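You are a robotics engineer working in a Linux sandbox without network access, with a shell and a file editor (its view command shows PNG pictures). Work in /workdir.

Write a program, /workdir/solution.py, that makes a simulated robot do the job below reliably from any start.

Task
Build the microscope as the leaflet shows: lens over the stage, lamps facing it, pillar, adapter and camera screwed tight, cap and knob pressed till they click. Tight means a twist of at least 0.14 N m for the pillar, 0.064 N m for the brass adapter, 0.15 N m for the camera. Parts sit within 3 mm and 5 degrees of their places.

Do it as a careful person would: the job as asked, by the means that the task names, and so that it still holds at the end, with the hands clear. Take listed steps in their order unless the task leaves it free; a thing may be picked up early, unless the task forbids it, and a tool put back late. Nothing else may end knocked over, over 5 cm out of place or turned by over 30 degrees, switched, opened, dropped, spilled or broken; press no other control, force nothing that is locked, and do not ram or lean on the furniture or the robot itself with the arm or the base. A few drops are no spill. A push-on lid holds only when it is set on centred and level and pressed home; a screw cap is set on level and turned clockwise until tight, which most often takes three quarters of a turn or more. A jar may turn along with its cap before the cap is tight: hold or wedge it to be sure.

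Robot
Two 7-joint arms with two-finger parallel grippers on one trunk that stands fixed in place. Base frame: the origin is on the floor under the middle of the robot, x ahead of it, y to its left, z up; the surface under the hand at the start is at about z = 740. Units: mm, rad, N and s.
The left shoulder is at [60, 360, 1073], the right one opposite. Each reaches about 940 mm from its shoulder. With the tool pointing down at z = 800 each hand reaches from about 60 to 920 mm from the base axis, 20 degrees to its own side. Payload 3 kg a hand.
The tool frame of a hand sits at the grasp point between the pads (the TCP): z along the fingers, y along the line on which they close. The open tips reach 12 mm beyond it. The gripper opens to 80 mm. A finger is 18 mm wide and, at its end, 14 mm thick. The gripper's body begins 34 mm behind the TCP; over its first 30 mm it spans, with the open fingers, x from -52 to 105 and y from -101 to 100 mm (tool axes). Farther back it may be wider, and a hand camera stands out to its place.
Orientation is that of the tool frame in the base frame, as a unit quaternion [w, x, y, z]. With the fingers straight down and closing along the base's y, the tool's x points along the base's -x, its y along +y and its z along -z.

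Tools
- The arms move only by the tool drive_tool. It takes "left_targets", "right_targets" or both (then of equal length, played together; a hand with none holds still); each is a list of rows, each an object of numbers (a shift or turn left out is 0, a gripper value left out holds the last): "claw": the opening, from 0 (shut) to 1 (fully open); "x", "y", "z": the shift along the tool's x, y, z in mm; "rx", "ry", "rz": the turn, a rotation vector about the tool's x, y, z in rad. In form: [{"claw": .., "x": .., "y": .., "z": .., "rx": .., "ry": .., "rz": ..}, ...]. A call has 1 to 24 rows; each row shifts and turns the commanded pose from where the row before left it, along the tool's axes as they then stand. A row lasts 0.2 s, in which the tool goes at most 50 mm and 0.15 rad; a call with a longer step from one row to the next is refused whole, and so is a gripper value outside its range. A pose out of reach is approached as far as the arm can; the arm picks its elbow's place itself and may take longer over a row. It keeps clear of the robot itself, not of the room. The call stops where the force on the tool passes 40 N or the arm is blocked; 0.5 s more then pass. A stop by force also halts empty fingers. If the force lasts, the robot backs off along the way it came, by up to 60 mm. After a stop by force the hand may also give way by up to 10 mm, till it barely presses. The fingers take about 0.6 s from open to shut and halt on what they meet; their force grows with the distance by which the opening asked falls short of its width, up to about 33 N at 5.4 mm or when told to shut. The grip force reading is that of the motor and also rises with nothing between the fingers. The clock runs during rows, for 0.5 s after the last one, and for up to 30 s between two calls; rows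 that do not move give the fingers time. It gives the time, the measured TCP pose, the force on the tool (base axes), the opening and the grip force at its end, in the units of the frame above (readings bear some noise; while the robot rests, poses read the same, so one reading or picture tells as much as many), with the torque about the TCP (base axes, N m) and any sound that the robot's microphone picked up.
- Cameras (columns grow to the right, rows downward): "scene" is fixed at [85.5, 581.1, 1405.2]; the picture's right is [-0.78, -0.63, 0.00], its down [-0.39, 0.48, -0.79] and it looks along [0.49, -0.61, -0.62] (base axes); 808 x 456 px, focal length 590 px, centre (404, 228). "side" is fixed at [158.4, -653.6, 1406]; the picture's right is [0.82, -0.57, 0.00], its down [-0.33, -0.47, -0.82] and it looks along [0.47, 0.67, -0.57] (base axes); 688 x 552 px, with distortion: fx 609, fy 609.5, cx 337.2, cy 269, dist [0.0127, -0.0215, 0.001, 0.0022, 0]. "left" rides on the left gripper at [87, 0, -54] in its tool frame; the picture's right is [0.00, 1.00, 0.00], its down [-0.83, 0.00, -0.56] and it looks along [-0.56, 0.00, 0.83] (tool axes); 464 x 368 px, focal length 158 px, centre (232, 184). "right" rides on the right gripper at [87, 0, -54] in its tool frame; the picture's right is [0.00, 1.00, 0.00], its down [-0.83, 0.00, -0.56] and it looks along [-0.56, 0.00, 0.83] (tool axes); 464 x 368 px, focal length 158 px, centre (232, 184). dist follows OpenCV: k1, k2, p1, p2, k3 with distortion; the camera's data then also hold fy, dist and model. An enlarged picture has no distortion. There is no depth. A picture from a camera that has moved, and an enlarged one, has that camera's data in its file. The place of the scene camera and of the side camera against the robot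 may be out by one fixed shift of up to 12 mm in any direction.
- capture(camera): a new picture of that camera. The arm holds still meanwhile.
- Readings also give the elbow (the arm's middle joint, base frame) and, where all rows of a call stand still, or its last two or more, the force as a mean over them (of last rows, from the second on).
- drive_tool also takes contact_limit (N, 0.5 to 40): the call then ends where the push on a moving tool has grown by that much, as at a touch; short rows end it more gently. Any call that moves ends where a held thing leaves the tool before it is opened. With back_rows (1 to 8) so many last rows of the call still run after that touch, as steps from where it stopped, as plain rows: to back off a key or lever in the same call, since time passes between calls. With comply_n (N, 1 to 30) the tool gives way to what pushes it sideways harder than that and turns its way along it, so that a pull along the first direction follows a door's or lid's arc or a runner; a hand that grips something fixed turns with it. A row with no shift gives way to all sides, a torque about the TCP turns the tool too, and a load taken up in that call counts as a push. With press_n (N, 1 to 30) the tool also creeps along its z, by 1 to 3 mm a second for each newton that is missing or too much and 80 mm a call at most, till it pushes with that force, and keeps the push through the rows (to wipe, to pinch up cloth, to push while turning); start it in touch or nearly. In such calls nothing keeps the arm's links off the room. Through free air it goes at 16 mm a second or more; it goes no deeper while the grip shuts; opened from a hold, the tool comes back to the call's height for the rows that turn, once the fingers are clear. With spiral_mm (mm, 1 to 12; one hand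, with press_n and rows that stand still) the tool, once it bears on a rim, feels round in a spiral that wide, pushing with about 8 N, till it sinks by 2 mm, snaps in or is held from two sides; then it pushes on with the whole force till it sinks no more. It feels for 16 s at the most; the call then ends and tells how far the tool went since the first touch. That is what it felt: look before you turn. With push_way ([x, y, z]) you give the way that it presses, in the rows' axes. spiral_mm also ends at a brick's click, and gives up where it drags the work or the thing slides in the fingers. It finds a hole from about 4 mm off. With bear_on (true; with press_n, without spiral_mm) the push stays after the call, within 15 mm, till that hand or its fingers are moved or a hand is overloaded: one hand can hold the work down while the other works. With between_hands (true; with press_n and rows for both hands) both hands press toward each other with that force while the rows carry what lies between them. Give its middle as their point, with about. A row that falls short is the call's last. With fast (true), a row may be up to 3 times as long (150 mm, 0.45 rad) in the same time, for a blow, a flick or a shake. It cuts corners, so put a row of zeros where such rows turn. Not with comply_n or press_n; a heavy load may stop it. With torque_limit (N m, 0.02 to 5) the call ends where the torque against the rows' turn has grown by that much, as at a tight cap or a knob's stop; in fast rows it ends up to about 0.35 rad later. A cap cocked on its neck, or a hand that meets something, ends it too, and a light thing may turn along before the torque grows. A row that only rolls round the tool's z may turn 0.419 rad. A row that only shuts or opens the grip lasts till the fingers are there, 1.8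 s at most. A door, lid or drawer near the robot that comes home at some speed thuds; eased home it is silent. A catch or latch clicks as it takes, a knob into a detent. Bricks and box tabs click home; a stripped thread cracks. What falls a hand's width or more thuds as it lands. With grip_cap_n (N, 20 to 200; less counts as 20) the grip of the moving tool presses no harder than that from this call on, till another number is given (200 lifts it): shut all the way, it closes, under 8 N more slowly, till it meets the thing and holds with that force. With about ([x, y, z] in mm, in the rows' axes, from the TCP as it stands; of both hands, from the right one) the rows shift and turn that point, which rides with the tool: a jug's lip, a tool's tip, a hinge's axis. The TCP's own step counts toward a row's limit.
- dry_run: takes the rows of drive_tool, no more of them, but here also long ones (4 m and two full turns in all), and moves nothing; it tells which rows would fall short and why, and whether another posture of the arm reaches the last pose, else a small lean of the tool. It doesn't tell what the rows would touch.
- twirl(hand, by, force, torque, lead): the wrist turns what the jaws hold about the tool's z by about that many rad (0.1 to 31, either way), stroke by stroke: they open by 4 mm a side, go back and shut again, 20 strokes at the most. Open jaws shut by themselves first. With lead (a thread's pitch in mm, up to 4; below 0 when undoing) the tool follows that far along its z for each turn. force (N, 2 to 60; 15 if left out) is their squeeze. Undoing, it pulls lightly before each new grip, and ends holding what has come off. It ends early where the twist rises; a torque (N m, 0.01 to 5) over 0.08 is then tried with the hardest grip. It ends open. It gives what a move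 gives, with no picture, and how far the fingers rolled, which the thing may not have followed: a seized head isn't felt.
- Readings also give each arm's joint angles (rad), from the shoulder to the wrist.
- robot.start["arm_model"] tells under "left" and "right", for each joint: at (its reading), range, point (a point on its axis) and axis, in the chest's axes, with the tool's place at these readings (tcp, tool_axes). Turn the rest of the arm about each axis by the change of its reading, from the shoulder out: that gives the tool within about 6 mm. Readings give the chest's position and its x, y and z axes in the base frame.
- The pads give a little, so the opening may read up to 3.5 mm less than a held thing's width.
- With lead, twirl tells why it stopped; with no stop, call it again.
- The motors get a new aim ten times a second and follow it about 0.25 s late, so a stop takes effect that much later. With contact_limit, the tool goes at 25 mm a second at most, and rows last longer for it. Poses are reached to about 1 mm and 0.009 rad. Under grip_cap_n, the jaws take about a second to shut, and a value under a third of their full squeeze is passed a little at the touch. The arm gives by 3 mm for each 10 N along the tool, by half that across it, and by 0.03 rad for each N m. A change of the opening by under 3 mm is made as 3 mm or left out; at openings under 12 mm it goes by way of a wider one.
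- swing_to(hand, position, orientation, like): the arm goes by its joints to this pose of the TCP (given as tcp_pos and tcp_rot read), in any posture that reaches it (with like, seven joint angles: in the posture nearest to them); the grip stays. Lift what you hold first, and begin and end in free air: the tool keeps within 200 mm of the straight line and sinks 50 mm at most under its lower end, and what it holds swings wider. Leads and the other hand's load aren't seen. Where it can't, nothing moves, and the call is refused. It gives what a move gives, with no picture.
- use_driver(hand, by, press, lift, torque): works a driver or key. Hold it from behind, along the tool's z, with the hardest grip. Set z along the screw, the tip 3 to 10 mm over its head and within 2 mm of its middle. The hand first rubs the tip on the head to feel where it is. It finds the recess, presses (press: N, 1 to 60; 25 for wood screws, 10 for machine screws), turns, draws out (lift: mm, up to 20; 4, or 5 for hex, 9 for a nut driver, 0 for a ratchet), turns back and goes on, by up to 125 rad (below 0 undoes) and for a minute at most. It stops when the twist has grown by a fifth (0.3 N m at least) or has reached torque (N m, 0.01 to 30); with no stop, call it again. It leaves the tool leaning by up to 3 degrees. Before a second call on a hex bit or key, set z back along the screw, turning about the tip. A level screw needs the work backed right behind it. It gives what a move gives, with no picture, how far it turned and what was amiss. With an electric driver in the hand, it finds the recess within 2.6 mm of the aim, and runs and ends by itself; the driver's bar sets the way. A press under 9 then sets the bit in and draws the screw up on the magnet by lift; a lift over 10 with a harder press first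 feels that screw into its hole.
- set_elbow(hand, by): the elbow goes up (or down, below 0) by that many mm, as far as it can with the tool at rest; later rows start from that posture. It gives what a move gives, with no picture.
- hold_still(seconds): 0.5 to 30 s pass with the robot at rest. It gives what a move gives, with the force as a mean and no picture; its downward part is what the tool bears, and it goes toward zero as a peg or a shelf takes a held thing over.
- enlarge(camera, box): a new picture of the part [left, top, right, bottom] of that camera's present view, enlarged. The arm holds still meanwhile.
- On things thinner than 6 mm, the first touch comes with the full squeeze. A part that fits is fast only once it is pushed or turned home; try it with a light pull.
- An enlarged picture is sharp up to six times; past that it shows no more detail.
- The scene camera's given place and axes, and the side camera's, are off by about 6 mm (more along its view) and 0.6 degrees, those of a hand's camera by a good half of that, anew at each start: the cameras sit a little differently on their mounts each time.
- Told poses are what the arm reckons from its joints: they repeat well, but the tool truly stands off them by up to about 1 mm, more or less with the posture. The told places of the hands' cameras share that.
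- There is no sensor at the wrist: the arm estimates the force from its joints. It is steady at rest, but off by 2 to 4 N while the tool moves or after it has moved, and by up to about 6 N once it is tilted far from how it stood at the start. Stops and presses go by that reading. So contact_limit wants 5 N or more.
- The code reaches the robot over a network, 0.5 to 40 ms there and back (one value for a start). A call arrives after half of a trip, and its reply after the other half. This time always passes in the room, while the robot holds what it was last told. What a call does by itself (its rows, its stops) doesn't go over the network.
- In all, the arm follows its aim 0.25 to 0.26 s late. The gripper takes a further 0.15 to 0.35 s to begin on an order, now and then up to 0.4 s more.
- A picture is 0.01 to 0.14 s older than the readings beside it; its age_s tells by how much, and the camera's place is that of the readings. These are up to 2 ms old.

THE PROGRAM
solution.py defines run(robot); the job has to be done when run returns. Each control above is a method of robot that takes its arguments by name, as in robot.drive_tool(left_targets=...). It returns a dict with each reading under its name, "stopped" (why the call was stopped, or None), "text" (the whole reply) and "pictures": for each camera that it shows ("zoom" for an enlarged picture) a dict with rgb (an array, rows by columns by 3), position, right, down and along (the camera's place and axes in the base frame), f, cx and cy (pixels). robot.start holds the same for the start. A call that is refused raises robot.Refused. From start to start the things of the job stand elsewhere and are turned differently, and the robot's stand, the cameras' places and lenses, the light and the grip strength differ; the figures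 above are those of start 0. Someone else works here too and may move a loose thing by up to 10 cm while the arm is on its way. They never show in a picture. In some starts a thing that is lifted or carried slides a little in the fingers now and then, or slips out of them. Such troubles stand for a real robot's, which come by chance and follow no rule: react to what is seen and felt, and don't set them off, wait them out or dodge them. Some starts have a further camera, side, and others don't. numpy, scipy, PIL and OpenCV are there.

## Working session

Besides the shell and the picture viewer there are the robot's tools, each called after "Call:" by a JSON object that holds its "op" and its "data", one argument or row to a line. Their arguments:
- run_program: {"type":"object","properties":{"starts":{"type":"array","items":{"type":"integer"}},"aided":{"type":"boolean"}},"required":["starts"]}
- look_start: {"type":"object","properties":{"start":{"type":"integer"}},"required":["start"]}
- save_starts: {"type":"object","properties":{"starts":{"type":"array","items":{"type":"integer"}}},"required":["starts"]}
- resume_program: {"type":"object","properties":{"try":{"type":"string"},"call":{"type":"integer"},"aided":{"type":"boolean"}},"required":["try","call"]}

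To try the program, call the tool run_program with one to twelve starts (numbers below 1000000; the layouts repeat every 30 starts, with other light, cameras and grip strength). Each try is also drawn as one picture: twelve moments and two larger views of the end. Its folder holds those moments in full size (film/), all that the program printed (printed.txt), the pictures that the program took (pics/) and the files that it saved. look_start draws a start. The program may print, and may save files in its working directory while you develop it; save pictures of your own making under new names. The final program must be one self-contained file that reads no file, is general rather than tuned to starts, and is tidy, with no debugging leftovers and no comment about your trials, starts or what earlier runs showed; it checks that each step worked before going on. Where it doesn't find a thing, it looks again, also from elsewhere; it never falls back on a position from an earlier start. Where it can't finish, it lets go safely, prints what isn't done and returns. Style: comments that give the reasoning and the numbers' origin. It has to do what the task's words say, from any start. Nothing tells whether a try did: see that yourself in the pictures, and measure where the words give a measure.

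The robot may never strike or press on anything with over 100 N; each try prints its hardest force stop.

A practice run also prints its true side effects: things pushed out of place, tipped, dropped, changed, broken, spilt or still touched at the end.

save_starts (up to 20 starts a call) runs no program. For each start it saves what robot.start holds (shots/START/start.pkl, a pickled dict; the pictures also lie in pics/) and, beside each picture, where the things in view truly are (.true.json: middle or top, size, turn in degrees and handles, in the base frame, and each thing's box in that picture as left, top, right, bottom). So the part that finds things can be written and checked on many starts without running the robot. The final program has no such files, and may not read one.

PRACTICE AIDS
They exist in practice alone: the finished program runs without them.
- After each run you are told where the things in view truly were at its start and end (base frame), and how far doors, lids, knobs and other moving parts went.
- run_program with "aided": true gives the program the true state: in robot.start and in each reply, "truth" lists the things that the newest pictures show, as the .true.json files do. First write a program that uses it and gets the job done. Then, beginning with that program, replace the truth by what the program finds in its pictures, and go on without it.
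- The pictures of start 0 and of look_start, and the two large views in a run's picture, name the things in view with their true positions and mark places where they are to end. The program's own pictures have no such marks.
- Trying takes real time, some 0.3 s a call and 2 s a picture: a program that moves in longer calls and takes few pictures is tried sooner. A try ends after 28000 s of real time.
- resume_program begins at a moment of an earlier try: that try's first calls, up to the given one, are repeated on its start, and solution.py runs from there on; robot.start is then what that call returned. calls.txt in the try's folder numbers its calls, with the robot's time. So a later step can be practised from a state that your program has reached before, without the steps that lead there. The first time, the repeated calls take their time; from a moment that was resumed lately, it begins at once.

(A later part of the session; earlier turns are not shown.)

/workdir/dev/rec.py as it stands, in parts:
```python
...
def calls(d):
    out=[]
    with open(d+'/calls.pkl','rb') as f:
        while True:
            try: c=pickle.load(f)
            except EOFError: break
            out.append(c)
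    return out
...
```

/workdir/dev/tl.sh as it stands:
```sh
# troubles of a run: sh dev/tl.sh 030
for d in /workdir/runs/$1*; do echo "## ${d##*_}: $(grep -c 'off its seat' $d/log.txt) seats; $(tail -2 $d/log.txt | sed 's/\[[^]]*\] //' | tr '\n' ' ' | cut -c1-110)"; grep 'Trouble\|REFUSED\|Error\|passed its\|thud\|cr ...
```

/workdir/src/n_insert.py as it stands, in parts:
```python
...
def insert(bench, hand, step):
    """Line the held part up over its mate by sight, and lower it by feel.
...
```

Call:
{"op": "run_program", "data": {
  "starts": [90,91,93,97,98,99,102,104,106,112,114,116]
}}

```text
start 90: the program ran to its end; ended at 1078 s after 778 calls; force stops 0; side effects: none; picture: runs/033_start90/film.png
truly, at the start (base frame, mm): stage disc middle [493.0, 125.0, 761.0], turned -90.0 degrees; lamp middle [750.0, -30.0, 756.0], turned 151.0 degrees; lamp middle [717.0, -376.0, 770.0], turned -69.0 degrees; height sleeve middle [651.0, 178.0, 783.0], turned 28.0 degrees; focus arm middle [569.0, 309.0, 763.0], turned -122.0 degrees; zoom lens middle [727.0, -149.0, 784.0], turned -32.0 degrees; dimmer knob middle [580.0, 208.0, 756.0], turned 83.0 degrees; pillar middle [693.0, 115.0, 837.0], turned -90.0 degrees; pillar cap middle [749.0, -231.0, 753.0], turned -122.0 degrees; brass adapter middle [689.0, -262.0, 766.0], turned 28.0 degrees; camera middle [469.0, -83.0, 771.0], turned 75.0 degrees; white charging lead middle [717.0, -410.0, 742.0]; microscope foot middle [608.0, -15.0, 764.0], turned -90.0 degrees; small flat plug middle [816.0, -384.0, 744.0], turned -90.0 degrees; microscope work board middle [593.0, -15.0, 751.0], turned -90.0 degrees; microscope leaflet middle [918.0, -105.0, 873.0], turned -88.0 degrees
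truly, at the end (base frame, mm): stage disc middle [580.0, -14.0, 765.0], turned -142.0 degrees; lamp middle [580.0, 38.0, 796.0], turned -90.0 degrees; lamp middle [580.0, -67.0, 796.0], turned 90.0 degrees; height sleeve middle [670.0, -14.0, 803.0], turned 43.0 degrees; focus arm middle [571.0, 223.0, 765.0], turned -83.0 degrees; zoom lens middle [631.0, -159.0, 784.0], turned -32.0 degrees; dimmer knob middle [532.0, 39.0, 775.0], turned -124.0 degrees; pillar middle [670.0, -14.0, 857.0], turned -18.0 degrees; pillar cap middle [750.0, -230.0, 753.0], turned -122.0 degrees; brass adapter middle [689.0, -262.0, 766.0], turned 28.0 degrees; camera middle [469.0, -83.0, 771.0], turned 75.0 degrees

start 91: the program ran to its end; ended at 1082 s after 782 calls; force stops 0; side effects: none; picture: runs/033_start91/film.png
truly, at the start (base frame, mm): stage disc middle [443.0, 225.0, 761.0], turned -90.0 degrees; lamp middle [377.0, -46.0, 754.0], turned -127.0 degrees; lamp middle [683.0, -186.0, 757.0], turned 105.0 degrees; height sleeve middle [657.0, 329.0, 783.0], turned -23.0 degrees; focus arm middle [529.0, 300.0, 765.0], turned -90.0 degrees; zoom lens middle [750.0, 24.0, 773.0], turned 24.0 degrees; dimmer knob middle [514.0, 375.0, 756.0], turned -165.0 degrees; pillar middle [643.0, 215.0, 837.0], turned -90.0 degrees; pillar cap middle [402.0, -216.0, 755.0], turned -155.0 degrees; brass adapter middle [708.0, -243.0, 758.0], turned 173.0 degrees; camera middle [570.0, -43.0, 771.0], turned 34.0 degrees; microscope foot middle [558.0, 85.0, 764.0], turned -90.0 degrees; microscope work board middle [543.0, 85.0, 751.0], turned -90.0 degrees; white charging lead middle [667.0, -310.0, 742.0]; small flat plug middle [766.0, -284.0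, 744.0], turned -90.0 degrees; wide plug middle [767.0, -336.0, 744.0], turned -90.0 degrees
truly, at the end (base frame, mm): stage disc middle [531.0, 85.0, 765.0], turned -45.0 degrees; lamp middle [531.0, 137.0, 796.0], turned -90.0 degrees; lamp middle [531.0, 33.0, 796.0], turned 90.0 degrees; height sleeve middle [622.0, 85.0, 803.0], turned -39.0 degrees; focus arm middle [521.0, 302.0, 765.0], turned -88.0 degrees; zoom lens middle [635.0, -134.0, 771.0], turned 126.0 degrees; dimmer knob middle [483.0, 139.0, 775.0], turned -6.0 degrees; pillar middle [621.0, 85.0, 857.0], turned 0.0 degrees; pillar cap middle [403.0, -216.0, 755.0], turned -155.0 degrees; brass adapter middle [708.0, -243.0, 758.0], turned 173.0 degrees; camera middle [571.0, -43.0, 771.0], turned 34.0 degrees

start 93: the program ran to its end; ended at 1180 s after 798 calls; force stops 0; side effects: none; picture: runs/033_start93/film.png
truly, at the start (base frame, mm): stage disc middle [593.0, 275.0, 761.0], turned -90.0 degrees; lamp middle [540.0, 218.0, 757.0], turned -95.0 degrees; lamp middle [565.0, -66.0, 757.0], turned 160.0 degrees; height sleeve middle [842.0, 363.0, 783.0], turned 70.0 degrees; focus arm middle [758.0, 445.0, 765.0], turned -101.0 degrees; zoom lens middle [840.0, 0.0, 784.0], turned -11.0 degrees; dimmer knob middle [650.0, 415.0, 756.0], turned 40.0 degrees; pillar middle [793.0, 265.0, 837.0], turned -90.0 degrees; pillar cap middle [790.0, -185.0, 752.0], turned -170.0 degrees; brass adapter middle [528.0, -137.0, 762.0], turned 70.0 degrees; camera middle [709.0, -14.0, 771.0], turned 135.0 degrees; white charging lead middle [817.0, -260.0, 742.0]; microscope foot middle [708.0, 135.0, 764.0], turned -90.0 degrees; microscope work board middle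 [693.0, 135.0, 751.0], turned -90.0 degrees; small flat plug middle [916.0, -234.0, 744.0], turned -90.0 degrees; wide plug middle [917.0, -286.0, 744.0], turned -90.0 degrees
truly, at the end (base frame, mm): stage disc middle [681.0, 135.0, 765.0], turned -43.0 degrees; lamp middle [680.0, 187.0, 796.0], turned -90.0 degrees; lamp middle [680.0, 82.0, 796.0], turned 91.0 degrees; height sleeve middle [770.0, 134.0, 803.0], turned -49.0 degrees; focus arm middle [667.0, 369.0, 765.0], turned -90.0 degrees; zoom lens middle [803.0, -46.0, 784.0], turned -11.0 degrees; dimmer knob middle [632.0, 189.0, 775.0], turned -158.0 degrees; pillar middle [770.0, 135.0, 857.0], turned 0.0 degrees; pillar cap middle [790.0, -185.0, 752.0], turned -169.0 degrees; brass adapter middle [528.0, -137.0, 762.0], turned 71.0 degrees; camera middle [709.0, -14.0, 771.0], turned 135.0 degrees

start 97: the program ran to its end; ended at 2752 s after 2113 calls; force stops 1, the hardest at 40 N; side effects: none; picture: runs/033_start97/film.png
truly, at the start (base frame, mm): stage disc middle [543.0, 125.0, 761.0], turned -90.0 degrees; lamp middle [585.0, -164.0, 757.0], turned 21.0 degrees; lamp middle [475.0, -275.0, 749.0], turned -12.0 degrees; height sleeve middle [855.0, 200.0, 757.0], turned -87.0 degrees; focus arm middle [629.0, 200.0, 765.0], turned -90.0 degrees; zoom lens middle [805.0, -66.0, 767.0], turned 142.0 degrees; dimmer knob middle [587.0, 304.0, 753.0], turned 175.0 degrees; pillar middle [743.0, 115.0, 837.0], turned -90.0 degrees; pillar cap middle [729.0, -224.0, 755.0], turned -10.0 degrees; brass adapter middle [808.0, -260.0, 762.0], turned -142.0 degrees; camera middle [505.0, -97.0, 771.0], turned -80.0 degrees; microscope foot middle [658.0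, -15.0, 764.0], turned -90.0 degrees; microscope work board middle [643.0, -15.0, 751.0], turned -90.0 degrees; white charging lead middle [767.0, -410.0, 742.0]; small flat plug middle [866.0, -384.0, 744.0], turned -90.0 degrees
truly, at the end (base frame, mm): stage disc middle [645.0, -15.0, 765.0], turned -134.0 degrees; lamp middle [641.0, 80.0, 779.0], turned 91.0 degrees; lamp middle [645.0, -67.0, 796.0], turned 90.0 degrees; height sleeve middle [735.0, -15.0, 803.0], turned -46.0 degrees; focus arm middle [697.0, 16.0, 854.0], turned -130.0 degrees; zoom lens middle [666.0, 42.0, 833.0], turned -159.0 degrees; dimmer knob middle [597.0, 38.0, 775.0], turned 57.0 degrees; pillar middle [735.0, -15.0, 857.0], turned 4.0 degrees; pillar cap middle [735.0, -15.0, 945.0], turned -2.0 degrees; brass adapter middle [664.0, 43.0, 882.0], turned -31.0 degrees; camera middle [663.0, 44.0, 917.0], turned -2.0 degrees

start 98: the program ran to its end; ended at 1581 s after 910 calls; force stops 0; side effects: none; picture: runs/033_start98/film.png
truly, at the start (base frame, mm): stage disc middle [443.0, 275.0, 761.0], turned -90.0 degrees; lamp middle [629.0, -17.0, 757.0], turned -37.0 degrees; lamp middle [617.0, -97.0, 757.0], turned 87.0 degrees; height sleeve middle [678.0, 336.0, 783.0], turned 44.0 degrees; focus arm middle [529.0, 350.0, 765.0], turned -90.0 degrees; zoom lens middle [748.0, 50.0, 763.0], turned 102.0 degrees; dimmer knob middle [508.0, 425.0, 756.0], turned -10.0 degrees; pillar middle [643.0, 265.0, 837.0], turned -90.0 degrees; pillar cap middle [734.0, -170.0, 747.0], turned -46.0 degrees; brass adapter middle [760.0, -96.0, 758.0], turned -14.0 degrees; camera middle [394.0, 77.0, 771.0], turned 30.0 degrees; microscope foot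 middle [558.0, 135.0, 764.0], turned -90.0 degrees; microscope work board middle [543.0, 135.0, 751.0], turned -90.0 degrees; white charging lead middle [667.0, -260.0, 742.0]; small flat plug middle [766.0, -234.0, 744.0], turned -90.0 degrees; microscope leaflet middle [879.0, 24.0, 873.0], turned -91.0 degrees
truly, at the end (base frame, mm): stage disc middle [532.0, 135.0, 765.0], turned -50.0 degrees; lamp middle [532.0, 188.0, 796.0], turned -90.0 degrees; lamp middle [532.0, 83.0, 796.0], turned 90.0 degrees; height sleeve middle [598.0, 101.0, 782.0], turned -167.0 degrees; focus arm middle [530.0, 350.0, 765.0], turned -90.0 degrees; zoom lens middle [632.0, -44.0, 771.0], turned 97.0 degrees; dimmer knob middle [484.0, 189.0, 775.0], turned 149.0 degrees; pillar middle [622.0, 135.0, 857.0], turned -11.0 degrees; pillar cap middle [734.0, -170.0, 747.0], turned -46.0 degrees; brass adapter middle [760.0, -96.0, 758.0], turned -14.0 degrees; camera middle [395.0, 77.0, 771.0], turned 30.0 degrees

start 99: the program ran to its end; ended at 1544 s after 1077 calls; force stops 2, the hardest at 40 N; side effects: none; picture: runs/033_start99/film.png
truly, at the start (base frame, mm): stage disc middle [493.0, 125.0, 761.0], turned -90.0 degrees; lamp middle [471.0, 54.0, 757.0], turned 58.0 degrees; lamp middle [506.0, -230.0, 780.0], turned 0.0 degrees; height sleeve middle [799.0, 237.0, 757.0], turned 86.0 degrees; focus arm middle [579.0, 200.0, 765.0], turned -90.0 degrees; zoom lens middle [464.0, -55.0, 784.0], turned 25.0 degrees; dimmer knob middle [599.0, 257.0, 756.0], turned -108.0 degrees; pillar middle [693.0, 115.0, 837.0], turned -90.0 degrees; pillar cap middle [695.0, -334.0, 752.0], turned -63.0 degrees; brass adapter middle [784.0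, -330.0, 758.0], turned 168.0 degrees; camera middle [716.0, -183.0, 771.0], turned 64.0 degrees; microscope foot middle [608.0, -15.0, 764.0], turned -90.0 degrees; microscope work board middle [593.0, -15.0, 751.0], turned -90.0 degrees; white charging lead middle [717.0, -410.0, 742.0]; microscope leaflet middle [867.0, -28.0, 873.0], turned -89.0 degrees; small flat plug middle [816.0, -384.0, 744.0], turned -90.0 degrees
truly, at the end (base frame, mm): stage disc middle [585.0, -15.0, 765.0], turned -49.0 degrees; lamp middle [585.0, 38.0, 796.0], turned -90.0 degrees; lamp middle [585.0, -66.0, 796.0], turned 90.0 degrees; height sleeve middle [676.0, -15.0, 803.0], turned -149.0 degrees; focus arm middle [627.0, -15.0, 854.0], turned -90.0 degrees; zoom lens middle [586.0, -15.0, 833.0], turned 130.0 degrees; dimmer knob middle [537.0, 40.0, 775.0], turned 146.0 degrees; pillar middle [675.0, -14.0, 857.0], turned -18.0 degrees; pillar cap middle [675.0, -14.0, 945.0], turned -142.0 degrees; brass adapter middle [585.0, -15.0, 882.0], turned -51.0 degrees; camera middle [584.0, -15.0, 917.0], turned -6.0 degrees

start 102: the program ran to its end; ended at 1890 s after 1291 calls; force stops 3, the hardest at 40 N; side effects: none; picture: runs/033_start102/film.png
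truly, at the start (base frame, mm): stage disc middle [543.0, 125.0, 761.0], turned -90.0 degrees; lamp middle [492.0, -164.0, 757.0], turned -159.0 degrees; lamp middle [509.0, -324.0, 758.0], turned 9.0 degrees; height sleeve middle [869.0, 217.0, 775.0], turned -123.0 degrees; focus arm middle [626.0, 289.0, 765.0], turned -176.0 degrees; zoom lens middle [512.0, -40.0, 784.0], turned -131.0 degrees; dimmer knob middle [498.0, 268.0, 756.0], turned 65.0 degrees; pillar middle [743.0, 115.0, 837.0], turned -90.0 degrees; pillar cap middle [813.0, -299.0, 747.0], turned 129.0 degrees; brass adapter middle [809.0, -234.0, 762.0], turned -85.0 degrees; camera middle [625.0, -152.0, 771.0], turned 29.0 degrees; microscope foot middle [658.0, -15.0, 764.0], turned -90.0 degrees; microscope work board middle [643.0, -15.0, 751.0], turned -90.0 degrees; white charging lead middle [767.0, -410.0, 742.0]
truly, at the end (base frame, mm): stage disc middle [638.0, -14.0, 765.0], turned -46.0 degrees; lamp middle [638.0, 38.0, 796.0], turned -90.0 degrees; lamp middle [638.0, -66.0, 796.0], turned 90.0 degrees; height sleeve middle [728.0, -15.0, 803.0], turned -157.0 degrees; focus arm middle [680.0, -14.0, 854.0], turned -90.0 degrees; zoom lens middle [640.0, -14.0, 833.0], turned 109.0 degrees; dimmer knob middle [591.0, 40.0, 775.0], turned -118.0 degrees; pillar middle [728.0, -14.0, 857.0], turned -20.0 degrees; pillar cap middle [728.0, -14.0, 945.0], turned 125.0 degrees; brass adapter middle [638.0, -14.0, 882.0], turned -139.0 degrees; camera middle [637.0, -14.0, 917.0], turned 1.0 degrees

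start 104: the program ran to its end; ended at 1866 s after 1306 calls; force stops 1, the hardest at 40 N; side effects: none; picture: runs/033_start104/film.png
truly, at the start (base frame, mm): stage disc middle [493.0, 125.0, 761.0], turned -90.0 degrees; lamp middle [547.0, -158.0, 757.0], turned 64.0 degrees; lamp middle [471.0, -245.0, 757.0], turned 11.0 degrees; height sleeve middle [793.0, 264.0, 758.0], turned 91.0 degrees; focus arm middle [516.0, 276.0, 765.0], turned 10.0 degrees; zoom lens middle [718.0, -152.0, 784.0], turned -11.0 degrees; dimmer knob middle [630.0, 256.0, 756.0], turned -43.0 degrees; pillar middle [693.0, 115.0, 837.0], turned -90.0 degrees; pillar cap middle [748.0, -275.0, 753.0], turned -175.0 degrees; brass adapter middle [677.0, -313.0, 766.0], turned 106.0 degrees; camera middle [467.0, -65.0, 771.0], turned 117.0 degrees; microscope foot middle [608.0, -15.0, 764.0], turned -90.0 degrees; microscope work board middle [593.0, -15.0, 751.0], turned -90.0 degrees; white charging lead middle [717.0, -410.0, 742.0]; small flat plug middle [816.0, -384.0, 744.0], turned -90.0 degrees
truly, at the end (base frame, mm): stage disc middle [583.0, -14.0, 765.0], turned -50.0 degrees; lamp middle [583.0, 38.0, 796.0], turned -90.0 degrees; lamp middle [583.0, -66.0, 796.0], turned 90.0 degrees; height sleeve middle [673.0, -14.0, 803.0], turned 161.0 degrees; focus arm middle [625.0, -14.0, 854.0], turned -90.0 degrees; zoom lens middle [584.0, -14.0, 833.0], turned -76.0 degrees; dimmer knob middle [535.0, 40.0, 775.0], turned 127.0 degrees; pillar middle [673.0, -14.0, 857.0], turned -27.0 degrees; pillar cap middle [673.0, -14.0, 945.0], turned -177.0 degrees; brass adapter middle [582.0, -14.0, 882.0], turned 84.0 degrees; camera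 middle [581.0, -14.0, 917.0], turned 90.0 degrees

start 106: the program ran to its end; ended at 1707 s after 1210 calls; force stops 9, the hardest at 40 N; side effects: none; picture: runs/033_start106/film.png
truly, at the start (base frame, mm): stage disc middle [493.0, 175.0, 761.0], turned -90.0 degrees; lamp middle [461.0, 38.0, 757.0], turned 74.0 degrees; lamp middle [436.0, -191.0, 770.0], turned 54.0 degrees; height sleeve middle [777.0, 266.0, 775.0], turned -40.0 degrees; focus arm middle [579.0, 250.0, 765.0], turned -90.0 degrees; zoom lens middle [688.0, -116.0, 784.0], turned 85.0 degrees; dimmer knob middle [469.0, 362.0, 751.0], turned -1.0 degrees; pillar middle [693.0, 165.0, 837.0], turned -90.0 degrees; pillar cap middle [670.0, -198.0, 755.0], turned 158.0 degrees; brass adapter middle [781.0, -227.0, 757.0], turned -97.0 degrees; camera middle [550.0, -91.0, 771.0], turned -46.0 degrees; white charging lead middle [717.0, -360.0, 742.0]; microscope foot middle [608.0, 35.0, 764.0], turned -90.0 degrees; microscope work board middle [593.0, 35.0, 751.0], turned -90.0 degrees; small flat plug middle [816.0, -334.0, 744.0], turned -90.0 degrees; black charging lead middle [718.0, -484.0, 742.0]
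truly, at the end (base frame, mm): stage disc middle [589.0, 33.0, 765.0], turned -140.0 degrees; lamp middle [590.0, 85.0, 796.0], turned -90.0 degrees; lamp middle [589.0, -19.0, 796.0], turned 90.0 degrees; height sleeve middle [679.0, 32.0, 803.0], turned -77.0 degrees; focus arm middle [631.0, 33.0, 854.0], turned -90.0 degrees; zoom lens middle [590.0, 33.0, 833.0], turned 119.0 degrees; dimmer knob middle [542.0, 87.0, 775.0], turned 58.0 degrees; pillar middle [680.0, 33.0, 857.0], turned -10.0 degrees; pillar cap middle [679.0, 33.0, 945.0], turned -146.0 degrees; brass adapter middle [589.0, 33.0, 882.0], turned -100.0 degrees; camera middle [588.0, 33.0, 917.0], turned -93.0 degrees

start 112: the program ran to its end; ended at 1114 s after 805 calls; force stops 0; side effects: none; picture: runs/033_start112/film.png
truly, at the start (base frame, mm): stage disc middle [443.0, 225.0, 761.0], turned -90.0 degrees; lamp middle [437.0, -18.0, 757.0], turned -81.0 degrees; lamp middle [383.0, -159.0, 770.0], turned -44.0 degrees; height sleeve middle [753.0, 311.0, 757.0], turned -89.0 degrees; focus arm middle [563.0, 278.0, 765.0], turned -1.0 degrees; zoom lens middle [747.0, 81.0, 763.0], turned -99.0 degrees; dimmer knob middle [490.0, 367.0, 756.0], turned -54.0 degrees; pillar middle [643.0, 215.0, 837.0], turned -90.0 degrees; pillar cap middle [627.0, -140.0, 755.0], turned -36.0 degrees; brass adapter middle [707.0, -222.0, 762.0], turned 161.0 degrees; camera middle [710.0, 26.0, 767.0], turned -136.0 degrees; small flat plug middle [766.0, -284.0, 744.0], turned -90.0 degrees; white charging lead middle [667.0, -310.0, 742.0]; wide plug middle [767.0, -336.0, 744.0], turned -90.0 degrees; microscope foot middle [558.0, 85.0, 764.0], turned -90.0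 degrees; microscope leaflet middle [895.0, 92.0, 873.0], turned -77.0 degrees
truly, at the end (base frame, mm): stage disc middle [531.0, 86.0, 765.0], turned -131.0 degrees; lamp middle [532.0, 138.0, 796.0], turned -90.0 degrees; lamp middle [531.0, 33.0, 796.0], turned 90.0 degrees; height sleeve middle [622.0, 85.0, 803.0], turned 0.0 degrees; focus arm middle [539.0, 266.0, 765.0], turned -87.0 degrees; zoom lens middle [543.0, -77.0, 771.0], turned -89.0 degrees; dimmer knob middle [484.0, 139.0, 775.0], turned 118.0 degrees; pillar middle [621.0, 85.0, 857.0], turned -5.0 degrees; pillar cap middle [627.0, -140.0, 755.0], turned -36.0 degrees; brass adapter middle [708.0, -222.0, 762.0], turned 160.0 degrees; camera middle [655.0, -58.0, 771.0], turned 180.0 degrees

start 114: the program ran to its end; ended at 385 s after 294 calls; force stops 0; side effects: scope knob is still touched; picture: runs/033_start114/film.png
truly, at the start (base frame, mm): stage disc middle [543.0, 75.0, 761.0], turned -90.0 degrees; lamp middle [534.0, -76.0, 757.0], turned -75.0 degrees; lamp middle [752.0, -279.0, 757.0], turned -91.0 degrees; height sleeve middle [755.0, 167.0, 783.0], turned 178.0 degrees; focus arm middle [638.0, 213.0, 765.0], turned -47.0 degrees; zoom lens middle [517.0, -172.0, 784.0], turned -112.0 degrees; dimmer knob middle [473.0, 145.0, 751.0], turned -89.0 degrees; pillar middle [743.0, 65.0, 837.0], turned -90.0 degrees; pillar cap middle [826.0, -394.0, 747.0], turned 167.0 degrees; brass adapter middle [825.0, -317.0, 758.0], turned 16.0 degrees; camera middle [842.0, -220.0, 762.0], turned 18.0 degrees; microscope foot middle [658.0, -65.0, 764.0], turned -90.0 degrees; microscope work board middle [643.0, -65.0, 751.0], turned -90.0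 degrees; white charging lead middle [767.0, -460.0, 742.0]; small flat plug middle [866.0, -434.0, 744.0], turned -90.0 degrees; black charging lead middle [767.0, -584.0, 742.0]
truly, at the end (base frame, mm): stage disc middle [630.0, -66.0, 765.0], turned -48.0 degrees; lamp middle [630.0, -13.0, 796.0], turned -90.0 degrees; lamp middle [630.0, -117.0, 796.0], turned 90.0 degrees; height sleeve middle [755.0, 167.0, 783.0], turned 178.0 degrees; focus arm middle [638.0, 213.0, 765.0], turned -47.0 degrees; zoom lens middle [517.0, -172.0, 784.0], turned -112.0 degrees; dimmer knob middle [473.0, 145.0, 787.0], turned -90.0 degrees; pillar middle [743.0, 65.0, 837.0], turned -90.0 degrees; pillar cap middle [826.0, -394.0, 747.0], turned 167.0 degrees; brass adapter middle [825.0, -317.0, 758.0], turned 16.0 degrees; camera middle [842.0, -220.0, 762.0], turned 18.0 degrees; microscope work board middle [643.0, -65.0, 751.0], turned -90.0 degrees; microscope foot middle [658.0, -65.0, 764.0], turned -90.0 degrees

start 116: the program ran to its end; ended at 1934 s after 1410 calls; force stops 6, the hardest at 40 N; side effects: none; picture: runs/033_start116/film.png
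truly, at the start (base frame, mm): stage disc middle [493.0, 175.0, 761.0], turned -90.0 degrees; lamp middle [526.0, -75.0, 757.0], turned 38.0 degrees; lamp middle [442.0, -243.0, 757.0], turned -85.0 degrees; height sleeve middle [799.0, 276.0, 758.0], turned -84.0 degrees; focus arm middle [641.0, 338.0, 765.0], turned -149.0 degrees; zoom lens middle [707.0, -83.0, 784.0], turned -81.0 degrees; dimmer knob middle [475.0, 364.0, 751.0], turned -170.0 degrees; pillar middle [693.0, 165.0, 837.0], turned -90.0 degrees; pillar cap middle [668.0, -182.0, 755.0], turned -113.0 degrees; brass adapter middle [761.0, -224.0, 762.0], turned 79.0 degrees; camera middle [432.0, 43.0, 768.0], turned 57.0 degrees; microscope foot middle [608.0, 35.0, 764.0], turned -90.0 degrees; microscope work board middle [593.0, 35.0, 751.0], turned -90.0 degrees; white charging lead middle [717.0, -360.0, 742.0]
truly, at the end (base frame, mm): stage disc middle [586.0, 33.0, 765.0], turned -45.0 degrees; lamp middle [587.0, 86.0, 796.0], turned -90.0 degrees; lamp middle [587.0, -19.0, 796.0], turned 90.0 degrees; height sleeve middle [677.0, 33.0, 803.0], turned -41.0 degrees; focus arm middle [628.0, 34.0, 854.0], turned -91.0 degrees; zoom lens middle [587.0, 34.0, 833.0], turned 120.0 degrees; dimmer knob middle [539.0, 88.0, 775.0], turned -25.0 degrees; pillar middle [677.0, 34.0, 857.0], turned -6.0 degrees; pillar cap middle [677.0, 34.0, 945.0], turned -103.0 degrees; brass adapter middle [586.0, 34.0, 882.0], turned -27.0 degrees; camera middle [585.0, 35.0, 917.0], turned 90.0 degrees
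```

```bash
cd /workdir; sh dev/tl.sh 033 130 | cut -c1-170 | awk '{k=$0; gsub(/[0-9.]+/,"",k); if(k!=p) print; p=k}' | head -120
```

```text
## start102: 11 seats; The microscope is built. end cpu196 
[220]    ! r [ 537.4 -316.7  760.6] F [-0. -1. -0.] w5.8 the force on the tool passed its limit 
[220] the right hand ran into something.
[233] there is no way to take the lamp.
[328] the knob is not where it was.
[343] the fingers closed on something other than the knob.
[350] search knob [ 574.4 -343.8  751. ] t51
[359] search knob None
[867] put_down r
[1024]    ! r [630.  -13.  888.6] F [-2. -1.  2.] w32.9 the force on the tool passed its limit  
[1031]    ! r [628.9 -15.8 888.3] F [-0. -2. -0.] w33.8 the force on the tool passed its limit  
## start104: 13 seats; The microscope is built. end cpu139 
[135] the disc is not in its place.
[176] the lamp is not where it was.
[182] search lamp [ 546.7 -157.9  756.3] t90
[272] put_down r
[644] the left hand fell 38 mm short of its aim.
[703] put_down l
[704] the focus arm slipped out of the left hand.
[704] search focus arm [573.4 228.1 799.8] t0
[914]    ! r [579.3 -14.7 888.8] F [-2.  0.  1.] w33.7 the force on the tool passed its limit  
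[1266] the lens is not over the stage.
## start106: 11 seats; The microscope is built. end cpu115 
[253] put_down l
[872]    ! l [580.8  33.9 888.6] F [-1. -0.  2.] w32.9 the force on the tool passed its limit a 
[894]    ! l [580.8  32.7 888. ] F [0. 1. 3.] w32.9 the force on the tool passed its limit a 
[900]    ! l [581.4  32.5 888. ] F [-3. -1.  5.] w32.9 the force on the tool passed its limit a 
[906]    ! l [581.8  33.1 888. ] F [-4.  1.  5.] w32.9 the force on the tool passed its limit a 
[918]    ! l [581.4  33.5 888. ] F [-2.  1. -2.] w33.2 the force on the tool passed its limit a 
[947]    ! l [581.   34.9 888.1] F [-1. -0. -2.] w36.8 the force on the tool passed its limit a 
[975]    ! l [581.2  33.4 888.6] F [-1. -0.  4.] w33.1 the force on the tool passed its limit  
[977]    ! l [580.9  34.  887.5] F [-0. -1. -1.] w36.1 the force on the tool passed its limit a 
## start112: 6 seats; Not done: focus arm, cap, lens, adapter, camera. end cpu112 
[304] put_down l
[628] there is no way to put the focus arm in its place.
[629] put_down l
[655] there is no way to put the focus arm in its place.
[656] put_down l
[681] there is no way to put the focus arm in its place.
[682] put_down l
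[707] there is no way to put the focus arm in its place.
[708] put_down l
[733] there is no way to put the focus arm in its place.
[734] put_down l
[760] there is no way to put the focus arm in its place.
[761] put_down l
[792] there is no way to put the focus arm in its place.
[793] put_down l
## start114: 3 seats; Not done: knob, pillar, sleeve, focus arm, cap, lens, adapter, camera. end cpu67 
[279] put_down l
[280] REFUSED swing_to it found no way there; nothing moved
[280] swing_to was refused: it found no way there; nothing moved.
[280] put_down l
[280] REFUSED swing_to it found no way there; nothing moved
[280] swing_to was refused: it found no way there; nothing moved.
[280] put_down l
[280] REFUSED swing_to it found no way there; nothing moved
[280] swing_to was refused: it found no way there; nothing moved.
[280] put_down l
[280] REFUSED swing_to it found no way there; nothing moved
[280] swing_to was refused: it found no way there; nothing moved.
[280] put_down l
[280] REFUSED swing_to it found no way there; nothing moved
[280] swing_to was refused: it found no way there; nothing moved.
[280] put_down l
[280] REFUSED swing_to it found no way there; nothing moved
[280] swing_to was refused: it found no way there; nothing moved.
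[280] put_down l
[280] REFUSED swing_to it found no way there; nothing moved
[280] swing_to was refused: it found no way there; nothing moved.
[280] put_down l
[280] REFUSED swing_to it found no way there; nothing moved
[280] swing_to was refused: it found no way there; nothing moved.
[280] put_down l
[280] REFUSED swing_to it found no way there; nothing moved
[280] swing_to was refused: it found no way there; nothing moved.
[280] put_down l
[280] REFUSED swing_to it found no way there; nothing moved
[280] swing_to was refused: it found no way there; nothing moved.
[280] put_down l
[280] REFUSED swing_to it found no way there; nothing moved
[280] swing_to was refused: it found no way there; nothing moved.
[280] put_down l
[280] REFUSED swing_to it found no way there; nothing moved
[280] swing_to was refused: it found no way there; nothing moved.
[280] put_down l
[280] REFUSED swing_to it found no way there; nothing moved
[280] swing_to was refused: it found no way there; nothing moved.
[280] put_down l
[280] REFUSED swing_to it found no way there; nothing moved
[280] swing_to was refused: it found no way there; nothing moved.
## start116: 13 seats; The microscope is built. end cpu132 
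[156] put_down r
[310] put_down l
[382] put_down r
[1202]    ! l [581.1  38.1 929.6] F [-2.  0. -0.] w43.7 the force on the tool passed its limit a 
[1237]    ! l [581.4  38.4 929.7] F [ 1.  1. -2.] w43.7 the force on the tool passed its limit a 
[1248]    ! l [581.7  38.3 927.8] F [ 1. -0. -1.] w43.7 the force on the tool passed its limit a 
[1265]    ! l [581.4  37.9 930.9] F [-0. -1.  0.] w43.7 the force on the tool passed its limit a 
[1271]    ! l [582.1  38.  928.4] F [ 0.  1. -2.] w44.0 the force on the tool passed its limit a 
[1277]    ! l [582.5  38.4 927.6] F [-0.  1. -2.] w44.0 the force on the tool passed its limit a 
[1332] the lens is not over the stage.
## start90: 6 seats; Not done: focus arm, cap, lens, adapter, camera. end cpu121 
[163] put_down r
[605] there is no way to put the focus arm in its place.
[606] put_down l
[632] there is no way to put the focus arm in its place.
[633] put_down l
[659] there is no way to put the focus arm in its place.
[660] put_down l
[686] there is no way to put the focus arm in its place.
[687] put_down l
[713] there is no way to put the focus arm in its place.
[714] put_down l
[740] there is no way to put the focus arm in its place.
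[741] put_down l
[767] there is no way to put the focus arm in its place.
[768] put_down l
## start91: 6 seats; Not done: focus arm, cap, lens, adapter, camera. end cpu106 
[329] put_down l
```

```bash
cd /workdir && sed -n '/===== focus arm/,$p' runs/033_start91/log.txt | cut -c1-150 | head -40; tail -25 runs/033_start114/log.txt | cut -c1-170
```

```text
[591 t832] ===== focus arm cpu69
[597 t839] locate focus arm [530.8 300.  765.8] t0 -> 
[597 t839] take focus arm [530.8 300.  765.8] t0 l tilt0 z13 lean0 yaw-0 o14 c0.0
[601 t847]    ~ glance focus arm [ 0.1  0.2 -0.1] [ 0.  0. -0.] 0.77
[609 t855]    ~ check_hold focus arm [  0.9   1.2 -12. ] [ 0.6 16.9  0.4] 0.48
[609 t855] insert l focus arm [530.8 301.1 785.3] t17
[609 t855] Trouble: there is no way to put the focus arm in its place.
[609 t855] lay_aside l
[610 t858] put_down l
[618 t869] ===== focus arm cpu74
[624 t875] locate focus arm [522.  303.4 766. ] t0 -> 
[624 t875] take focus arm [522.  303.4 766. ] t0 l tilt0 z13 lean0 yaw2 o14 c0.1
[628 t882]    ~ glance focus arm [ 0.  -0.  -0.1] [ 0.  0. -0.] 0.78
[636 t889]    ~ check_hold focus arm [  0.    1.3 -11.6] [-0.3 17.3  0.8] 0.40
[636 t889] insert l focus arm [521.7 304.5 785.8] t17
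[636 t889] Trouble: there is no way to put the focus arm in its place.
[636 t889] lay_aside l
[637 t892] put_down l
[645 t903] ===== focus arm cpu79
[651 t910] locate focus arm [522.3 303.2 765.7] t0 -> 
[651 t910] take focus arm [522.3 303.2 765.7] t0 l tilt0 z13 lean0 yaw3 o14 c0.1
[655 t916]    ~ glance focus arm [ 0.1  0.1 -0. ] [ 0.  0. -0.] 0.78
[663 t924]    ~ check_hold focus arm [  0.4   1.3 -12.1] [-0.5 17.2  0.7] 0.43
[663 t924] insert l focus arm [522.1 304.3 785.7] t17
[663 t924] Trouble: there is no way to put the focus arm in its place.
[663 t924] lay_aside l
[664 t927] put_down l
[672 t938] ===== focus arm cpu84
[678 t945] locate focus arm [521.  303.9 765.8] t0 -> 
[678 t945] take focus arm [521.  303.9 765.8] t0 l tilt0 z13 lean0 yaw3 o14 c0.1
[682 t952]    ~ glance focus arm [-0.   0.1 -0.1] [-0.   0.  -0.1] 0.78
[690 t959]    ~ check_hold focus arm [  0.8   0.6 -12.7] [-0.5 17.4  0.3] 0.51
[690 t959] insert l focus arm [520.9 304.3 785.5] t17
[690 t959] Trouble: there is no way to put the focus arm in its place.
[690 t959] lay_aside l
[691 t962] put_down l
[699 t973] ===== focus arm cpu89
[705 t980] locate focus arm [520.6 302.6 765.8] t0 -> 
[705 t980] take focus arm [520.6 302.6 765.8] t0 l tilt0 z13 lean0 yaw1 o14 c0.1
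[709 t987]    ~ glance focus arm [ 0.2  0.2 -0.1] [-0.  0. -0.] 0.77
[280 t372] put_down l
[280 t372] REFUSED swing_to it found no way there; nothing moved
[280 t372] Trouble: swing_to was refused: it found no way there; nothing moved.
[280 t372] lay_aside l
[280 t372] put_down l
[280 t372] REFUSED swing_to it found no way there; nothing moved
[280 t372] Trouble: swing_to was refused: it found no way there; nothing moved.
[280 t372] lay_aside l
[280 t372] put_down l
[280 t372] REFUSED swing_to it found no way there; nothing moved
[280 t372] Trouble: swing_to was refused: it found no way there; nothing moved.
[280 t372] lay_aside l
[280 t372] put_down l
[280 t372] REFUSED swing_to it found no way there; nothing moved
[280 t372] Trouble: swing_to was refused: it found no way there; nothing moved.
[280 t372] lay_aside l
[280 t372] put_down l
[280 t372] REFUSED swing_to it found no way there; nothing moved
[280 t372] Trouble: swing_to was refused: it found no way there; nothing moved.
[280 t372] lay_aside l
[280 t372] put_down l
[280 t372] REFUSED swing_to it found no way there; nothing moved
[280 t372] Trouble: swing_to was refused: it found no way there; nothing moved.
[280 t372] Not done: knob, pillar, sleeve, focus arm, cap, lens, adapter, camera.
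[280 t372] end cpu67
```

```bash
cd /workdir && python3 - <<'EOF'
import sys,glob; sys.path.insert(0,'dev')
from rec import *
for d in sorted(glob.glob('runs/033*')):
    C=[c for c in calls(d)[1:] if 'refused' not in c[2]]
    print(d[-8:],max(max(c[2]['left_grasp_force'],c[2]['right_grasp_force']) for c in C),end='; ')
EOF
echo; sed -n '/===== knob/,$p' runs/033_start114/log.txt | cut -c1-150 | head -14; sed -n '/===== sleeve/,$p' runs/033_start98/log.txt | cut -c1-160 | head -50
```

```text
[261 t344] ===== knob cpu49
[268 t354] locate knob [473.3 144.7 752.3] t91 -> 
[268 t354] take knob [473.3 144.7 752.3] t91 l tilt60 z15 lean31 yaw-179 o14 c0.2
[272 t363]    ~ glance knob [ 0.4  0.6 -0.1] [0.  0.1 0.1] 0.76
[279 t371]    ~ check_hold knob [ 0.6 -0.2  0.1] [ 0.  -0.1 -0.1] 0.73
[279 t371] put_down l
[280 t372] REFUSED swing_to it found no way there; nothing moved
[280 t372] Trouble: swing_to was refused: it found no way there; nothing moved.
[280 t372] lay_aside l
[280 t372] put_down l
[280 t372] REFUSED swing_to it found no way there; nothing moved
[280 t372] Trouble: swing_to was refused: it found no way there; nothing moved.
[280 t372] lay_aside l
[280 t372] put_down l
[550 t821] ===== sleeve cpu62
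[556 t828] locate sleeve [679.4 333.4 782.4] t0 -> 
[556 t828] take sleeve [679.4 333.4 782.4] t0 l tilt-75 z61 lean75 yaw60 o14 c0.1
[561 t840]    ~ glance sleeve [-0.9  0.5 -0.1] [-0.1  0.1  0. ] 0.85
[566 t847]    ! l [679.1 336.3 852.4] F [ 1.  0. -0.] w24.6 stopped in row 2 (left hand): the held thing left the tool; the comman 
[566 t847] Trouble: the sleeve slipped out of the left hand.
[566 t847] ===== sleeve cpu65
[566 t847] search sleeve [678.1 334.4 826.3] t0
[581 t866] locate sleeve [679.5 333.  782.7] t0 -> 
[581 t866] take sleeve [679.5 333.  782.7] t0 l tilt-75 z61 lean75 yaw74 o14 c0.1
[586 t876]    ~ glance sleeve [-0.5  0.1 -0.2] [-0.1 -0.  -0. ] 0.76
[593 t885]    ~ check_hold sleeve [ 0.2 -0.4  0.1] [-0.1  0.3  0. ] 0.88
[593 t885] insert l sleeve [679.2 333.3 825.7] t0
[597 t889]    ~ check_hold sleeve [ 0.4  0.7 -0.5] [-0.1  0.2  0.2] 0.91
[600 t890]    ~ check_hold sleeve [-0.2 -0.2  0.2] [ 0.   0.1 -0.1] 0.91
[601 t890]    ~ refit pillar [-14.6   2.7   0.9] [-0. -0.  0.] 0.32
[604 t893]    ~ check_hold sleeve [-0.1  0.2 -0.1] [-0.  -0.1  0.1] 0.89
[605 t893]    ~ refit pillar [ 7.1 -5.7 -0.5] [-0.1 -0.1  0. ] 0.50
[608 t895]    ~ check_hold sleeve [ 0.3 -0.   0.1] [-0.1 -0.   0. ] 0.90
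[609 t895]    ~ refit pillar [-13.2   3.7   0.8] [-0.2 -0.1 -0. ] 0.63
[611 t898]    ! l [ 601.5  136.3 1006.6] F [ 1.  1. -1.] w35.6 stopped in row 7 (left hand): the force on the tool changed by as much 
[612 t915]    ! l [ 599.6  132.2 1002.5] F [ 2. -0.  3.] w34.6  
[614 t918]    ! l [ 598.9  132.8 1002.4] F [-0.  1. -0.] w34.6 stopped in row 3 (left hand): the force on the tool changed by as much 
[615 t935]    ! l [ 594.8  131.7 1000.5] F [ 1. -4.  6.] w34.6  
[617 t937]    ! l [ 595.4  133.2 1000.8] F [-0. -0.  0.] w34.6 stopped in row 3 (left hand): the force on the tool changed by as much 
[618 t954]    ! l [591.7 132.3 999. ] F [-2. -5.  8.] w34.6  
[619 t955] lower l sleeve [590.7 131.3 972.6] t1 0.00 -> 0.00
[624 t959]    ~ check_hold sleeve [3.1 1.6 4.8] [ 4.6 -9.8 -0.3] 0.39
[624 t959] Trouble: there is no way to put the sleeve in its place.
[624 t959] lay_aside l
[624 t959] put_down l
[635 t975] ===== sleeve cpu75
[646 t989] locate sleeve [ 547.7 -115.7  764.9] t90 -> 
[646 t989] take sleeve [ 547.7 -115.7  764.9] t90 r tilt75 z61 lean15 yaw0 o14 c0.0
[650 t996]    ~ glance sleeve [-0.1  0.1 -0. ] [ 0.  -0.1  0. ] 0.81
[657 t1010]    ~ check_hold sleeve [-0.1  0.2  0.3] [-0.  -0.4 -0.2] 0.89
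[657 t1010] insert r sleeve [ 547.  -116.   796.6] t89
[661 t1017]    ~ check_hold sleeve [-0.3 -0.7 -0.7] [-0.3  0.1  0. ] 0.85
[664 t1019]    ~ check_hold sleeve [ 0.2  0.1 -0.8] [ 0.   0.1 -0. ] 0.85
[665 t1019]    ~ refit pillar [0. 0. 0.] [0. 0. 0.] 0.17
[667 t1022]    ! r [ 599.7  130.1 1007.8] F [-1.  1.  1.] w34.6 stopped in row 7 (right hand): the force on the tool changed by as muc 
[668 t1040]    ! r [ 599.9  130.6 1006.7] F [-3.  2.  7.] w34.6  
[670 t1042]    ! r [ 599.9  130.3 1006.8] F [-2.  2.  2.] w34.6 stopped in row 3 (right hand): the force on the tool changed by as muc 
[671 t1059]    ! r [ 599.8  131.1 1006.1] F [-2.  1.  6.] w34.6  
[673 t1061]    ! r [ 600.4  130.5 1006.3] F [-0.  2.  2.] w34.6 stopped in row 3 (right hand): the force on the tool changed by as muc 
[674 t1078]    ! r [ 600.7  130.9 1005.7] F [-3. -1.  8.] w34.6  
[675 t1079] lower r sleeve [601.  134.3 977.6] t1 30.00 -> 0.00
[679 t1082]    ~ check_hold sleeve [0.3 0.1 2.1] [ 1.2 -0.4  0. ] 0.76
[682 t1084]    ~ check_hold sleeve [-0.3 -0.   0.1] [-0.8  0.1  0. ] 0.84
[683 t1084]    ~ refit pillar [0. 0. 0.] [0. 0. 0.] 0.20Traceback (most recent call last):
  File "<stdin>", line 5, in <module>
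  File "<stdin>", line 5, in <genexpr>
KeyError: 'left_grasp_force'
```

```bash
cd /workdir && sed -n '/===== lens/,$p' runs/033_start97/log.txt | grep -v '~ glance' | cut -c1-140 | awk '!/torque ag/' | head -90
```

```text
[746 t1047] ===== lens cpu104
[753 t1055] locate lens [ 643.5 -180.1  770.5] t85 -> 
[753 t1055] take lens [ 643.5 -180.1  770.5] t85 r tilt-60 z68 lean29 yaw-149 o14 c0.8
[765 t1076]    ~ check_hold lens [-0.3 -0.7  1.5] [-0.2  0.1  0.1] 0.89
[765 t1076] put_down r
[782 t1104] locate lens [ 644.5 -177.3  784.5] t0 -> 
[782 t1104] take lens [ 644.5 -177.3  784.5] t0 r tilt0 z70 lean0 yaw4 o14 c0.0
[793 t1118]    ~ check_hold lens [1.3 0.2 0.2] [ 0.  -0.6  0. ] 0.84
[793 t1118] insert r lens [ 645.  -177.4  816. ] t1
[797 t1121]    ~ check_hold lens [-1.  -0.4  0.2] [ 0.   0.1 -0. ] 0.82
[800 t1123]    ~ check_hold lens [-0.3 -0.3 -0.9] [-0.1  0.1 -0. ] 0.81
[801 t1123]    ~ refit focus arm [-0.5  0.3 -0. ] [-0.  -0.  -0.1] 0.74
[803 t1128] lower r lens [630.3 -15.6 832.6] t2 0.00 -> 1.00
[803 t1128] centre_lens r
[817 t1143]    ~ refit foot [-0.4  0.2 -0.3] [ 0.  0. -0.] 0.79
[826 t1155]    ~ refit focus arm [0.4 0.  0.1] [ 0. -0.  0.] 0.74
[826 t1155] lens: 0.4 mm aside, 0.1 mm above, 0.7 degrees off its seat (0.76)
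[826 t1155] ===== adapter cpu117
[834 t1164] locate adapter [ 807.7 -261.3  761.8] t18 -> 
[834 t1164] take adapter [ 807.7 -261.3  761.8] t18 r tilt15 z21 lean3 yaw1 o14 c0.0
[845 t1182]    ~ check_hold adapter [-0.2 -0.1 -0. ] [-0.  -0.4  0. ] 0.92
[845 t1182] put_down r
[848 t1188]    ! r [ 753.2 -267.5  769.5] F [0. 1. 1.] w33.0 stopped in row 6 (right hand): the force on the tool changed by as muc 
[859 t1201] locate adapter [ 753.7 -267.8  766. ] t0 -> 
[859 t1201] take adapter [ 753.7 -267.8  766. ] t0 r tilt0 z24 lean0 yaw0 o14 c0.0
[870 t1218]    ~ check_hold adapter [ 0.3 -0.2  0.3] [-0.  -0.   0.1] 0.90
[870 t1218] insert r adapter [ 753.6 -268.2  798.5] t1
[874 t1221]    ~ check_hold adapter [ 0.2 -0.6  0. ] [ 0.   0.2 -0. ] 0.89
[878 t1227]    ~ check_hold adapter [-0.8  0.1 -0.2] [ 0. -0.  0.] 0.89
[879 t1227]    ~ refit lens [-0.2  0.4  0. ] [ 0. -0.  0.] 0.78
[881 t1230]    ! r [628.8 -14.7 889.6] F [-1. -0.  2.] w33.0 stopped in row 6 (right hand): the force on the tool changed by as muc 
[881 t1230] lower r adapter [629.2 -14.8 884.2] t2 2.00 -> 1.00
[881 t1230] screw r adapter [629.2 -14.8 884.2] t2
[883 t1232]    ! r [628.7 -14.  889.6] F [-0. -0.  1.] w33.0 stopped in row 4 (right hand): the torque grew by the amount asked; th 
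[914 t1278]    ! r [629.1 -14.6 890.5] F [-0. -0.  2.] w33.3 stopped in row 4 (right hand): the force on the tool passed its limit  
[962 t1356]    ! r [629.4 -13.8 890. ] F [-0. -0.  1.] w33.0 stopped in row 4 (right hand): the torque grew by the amount asked; th 
[968 t1364]    ! r [629.7 -11.5 889.6] F [-2. -0.  2.] w33.0 stopped in row 8 (right hand): the torque grew by the amount asked; th 
[989 t1395]    ! r [629.8 -14.5 887.7] F [1. 0. 0.] w33.3 stopped in row 4 (right hand): the torque grew by the amount asked; th 
[995 t1403]    ! r [631.  -11.3 887. ] F [ 0. -2.  2.] w33.3 stopped in row 6 (right hand): the torque grew by the amount asked; th 
[1001 t1410]    ! r [631.4 -13.3 886.8] F [-1.  1.  4.] w33.3 stopped in row 2 (right hand): the torque grew by the amount asked; th 
[1007 t1418]    ! r [632.  -11.1 886.4] F [-1. -1.  3.] w33.3 stopped in row 4 (right hand): the torque grew by the amount asked; th 
[1008 t1418] centre_lens r
[1023 t1438]    ~ refit foot [ 2.2 -0.1 -0.1] [ 0. -0. -0.] 0.82
[1031 t1447]    ~ refit lens [ 0.6 -0.3 -0.1] [0.1 0.1 0. ] 0.73
[1031 t1447] adapter: 0.3 mm aside, 0.4 mm above, 0.6 degrees off its seat (0.84)
[1031 t1447] ===== camera cpu132
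[1037 t1455] locate camera [505.2 -98.2 769.9] t1 -> 
[1037 t1455] take camera [505.2 -98.2 769.9] t1 r tilt0 z37 lean1 yaw10 o14 c0.0
[1048 t1470]    ~ check_hold camera [-0.1 -0.   0.5] [-0.   0.2  0. ] 0.77
[1048 t1470] insert r camera [505.3 -98.4 802.2] t1
[1052 t1474]    ~ check_hold camera [ 0.3 -0.2  0.9] [ 0.1  0.5 -0. ] 0.80
[1056 t1478]    ~ check_hold camera [-0.1 -0.5 -0.6] [-0.2  0.5  0.2] 0.78
[1057 t1478]    ~ refit adapter [-0.1 -0.2 -0. ] [ 0.  0. -0.] 0.84
[1059 t1480]    ! r [627.9 -15.3 933.3] F [ 2.  0. -2.] w43.6 stopped in row 6 (right hand): the force on the tool changed by as muc 
[1059 t1480] lower r camera [629.  -15.8 919.8] t2 2.00 -> 1.00
[1059 t1480] screw r camera [629.  -15.8 919.8] t2
[1106 t1563]    ! r [628.7 -13.8 933.8] F [-1.  1.  2.] w44.2 stopped in row 11 (right hand): the torque grew by the amount asked; t 
[1118 t1580]    ! r [627.3 -12.  932.5] F [-2. -2.  4.] w43.9 stopped in row 3 (right hand): the torque grew by the amount asked; th 
[1177 t1682] Trouble: the camera slipped out of the right hand.
[1177 t1682] ===== camera cpu137
[1177 t1682] search camera [628.9 -16.4 917.7] t2
[1196 t1708] search camera [746.8   4.4 782.8] t83
[1247 t1768] search camera None
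[1301 t1830] Trouble: the camera was not found.
[1301 t1830] ===== camera cpu145
[1301 t1830] search camera None
[1355 t1891] search camera None
[1409 t1953] search camera None
[1463 t2014] Trouble: the camera was not found.
[1463 t2014] ===== camera cpu154
[1463 t2014] search camera None
[1517 t2076] search camera None
[1571 t2134] search camera None
[1625 t2193] Trouble: the camera was not found.
[1625 t2193] ===== camera cpu162
[1625 t2193] search camera None
[1679 t2254] search camera None
[1733 t2315] search camera None
[1787 t2378] Trouble: the camera was not found.
[1787 t2378] ===== camera cpu170
[1787 t2378] search camera None
[1841 t2440] search camera None
[1895 t2500] search camera None
[1949 t2561] Trouble: the camera was not found.
[1949 t2561] ===== camera cpu179
[1949 t2561] search camera None
[2003 t2620] search camera None
[2057 t2684] search camera None
[2111 t2746] Trouble: the camera was not found.
[2113 t2752] Not done: camera.
```

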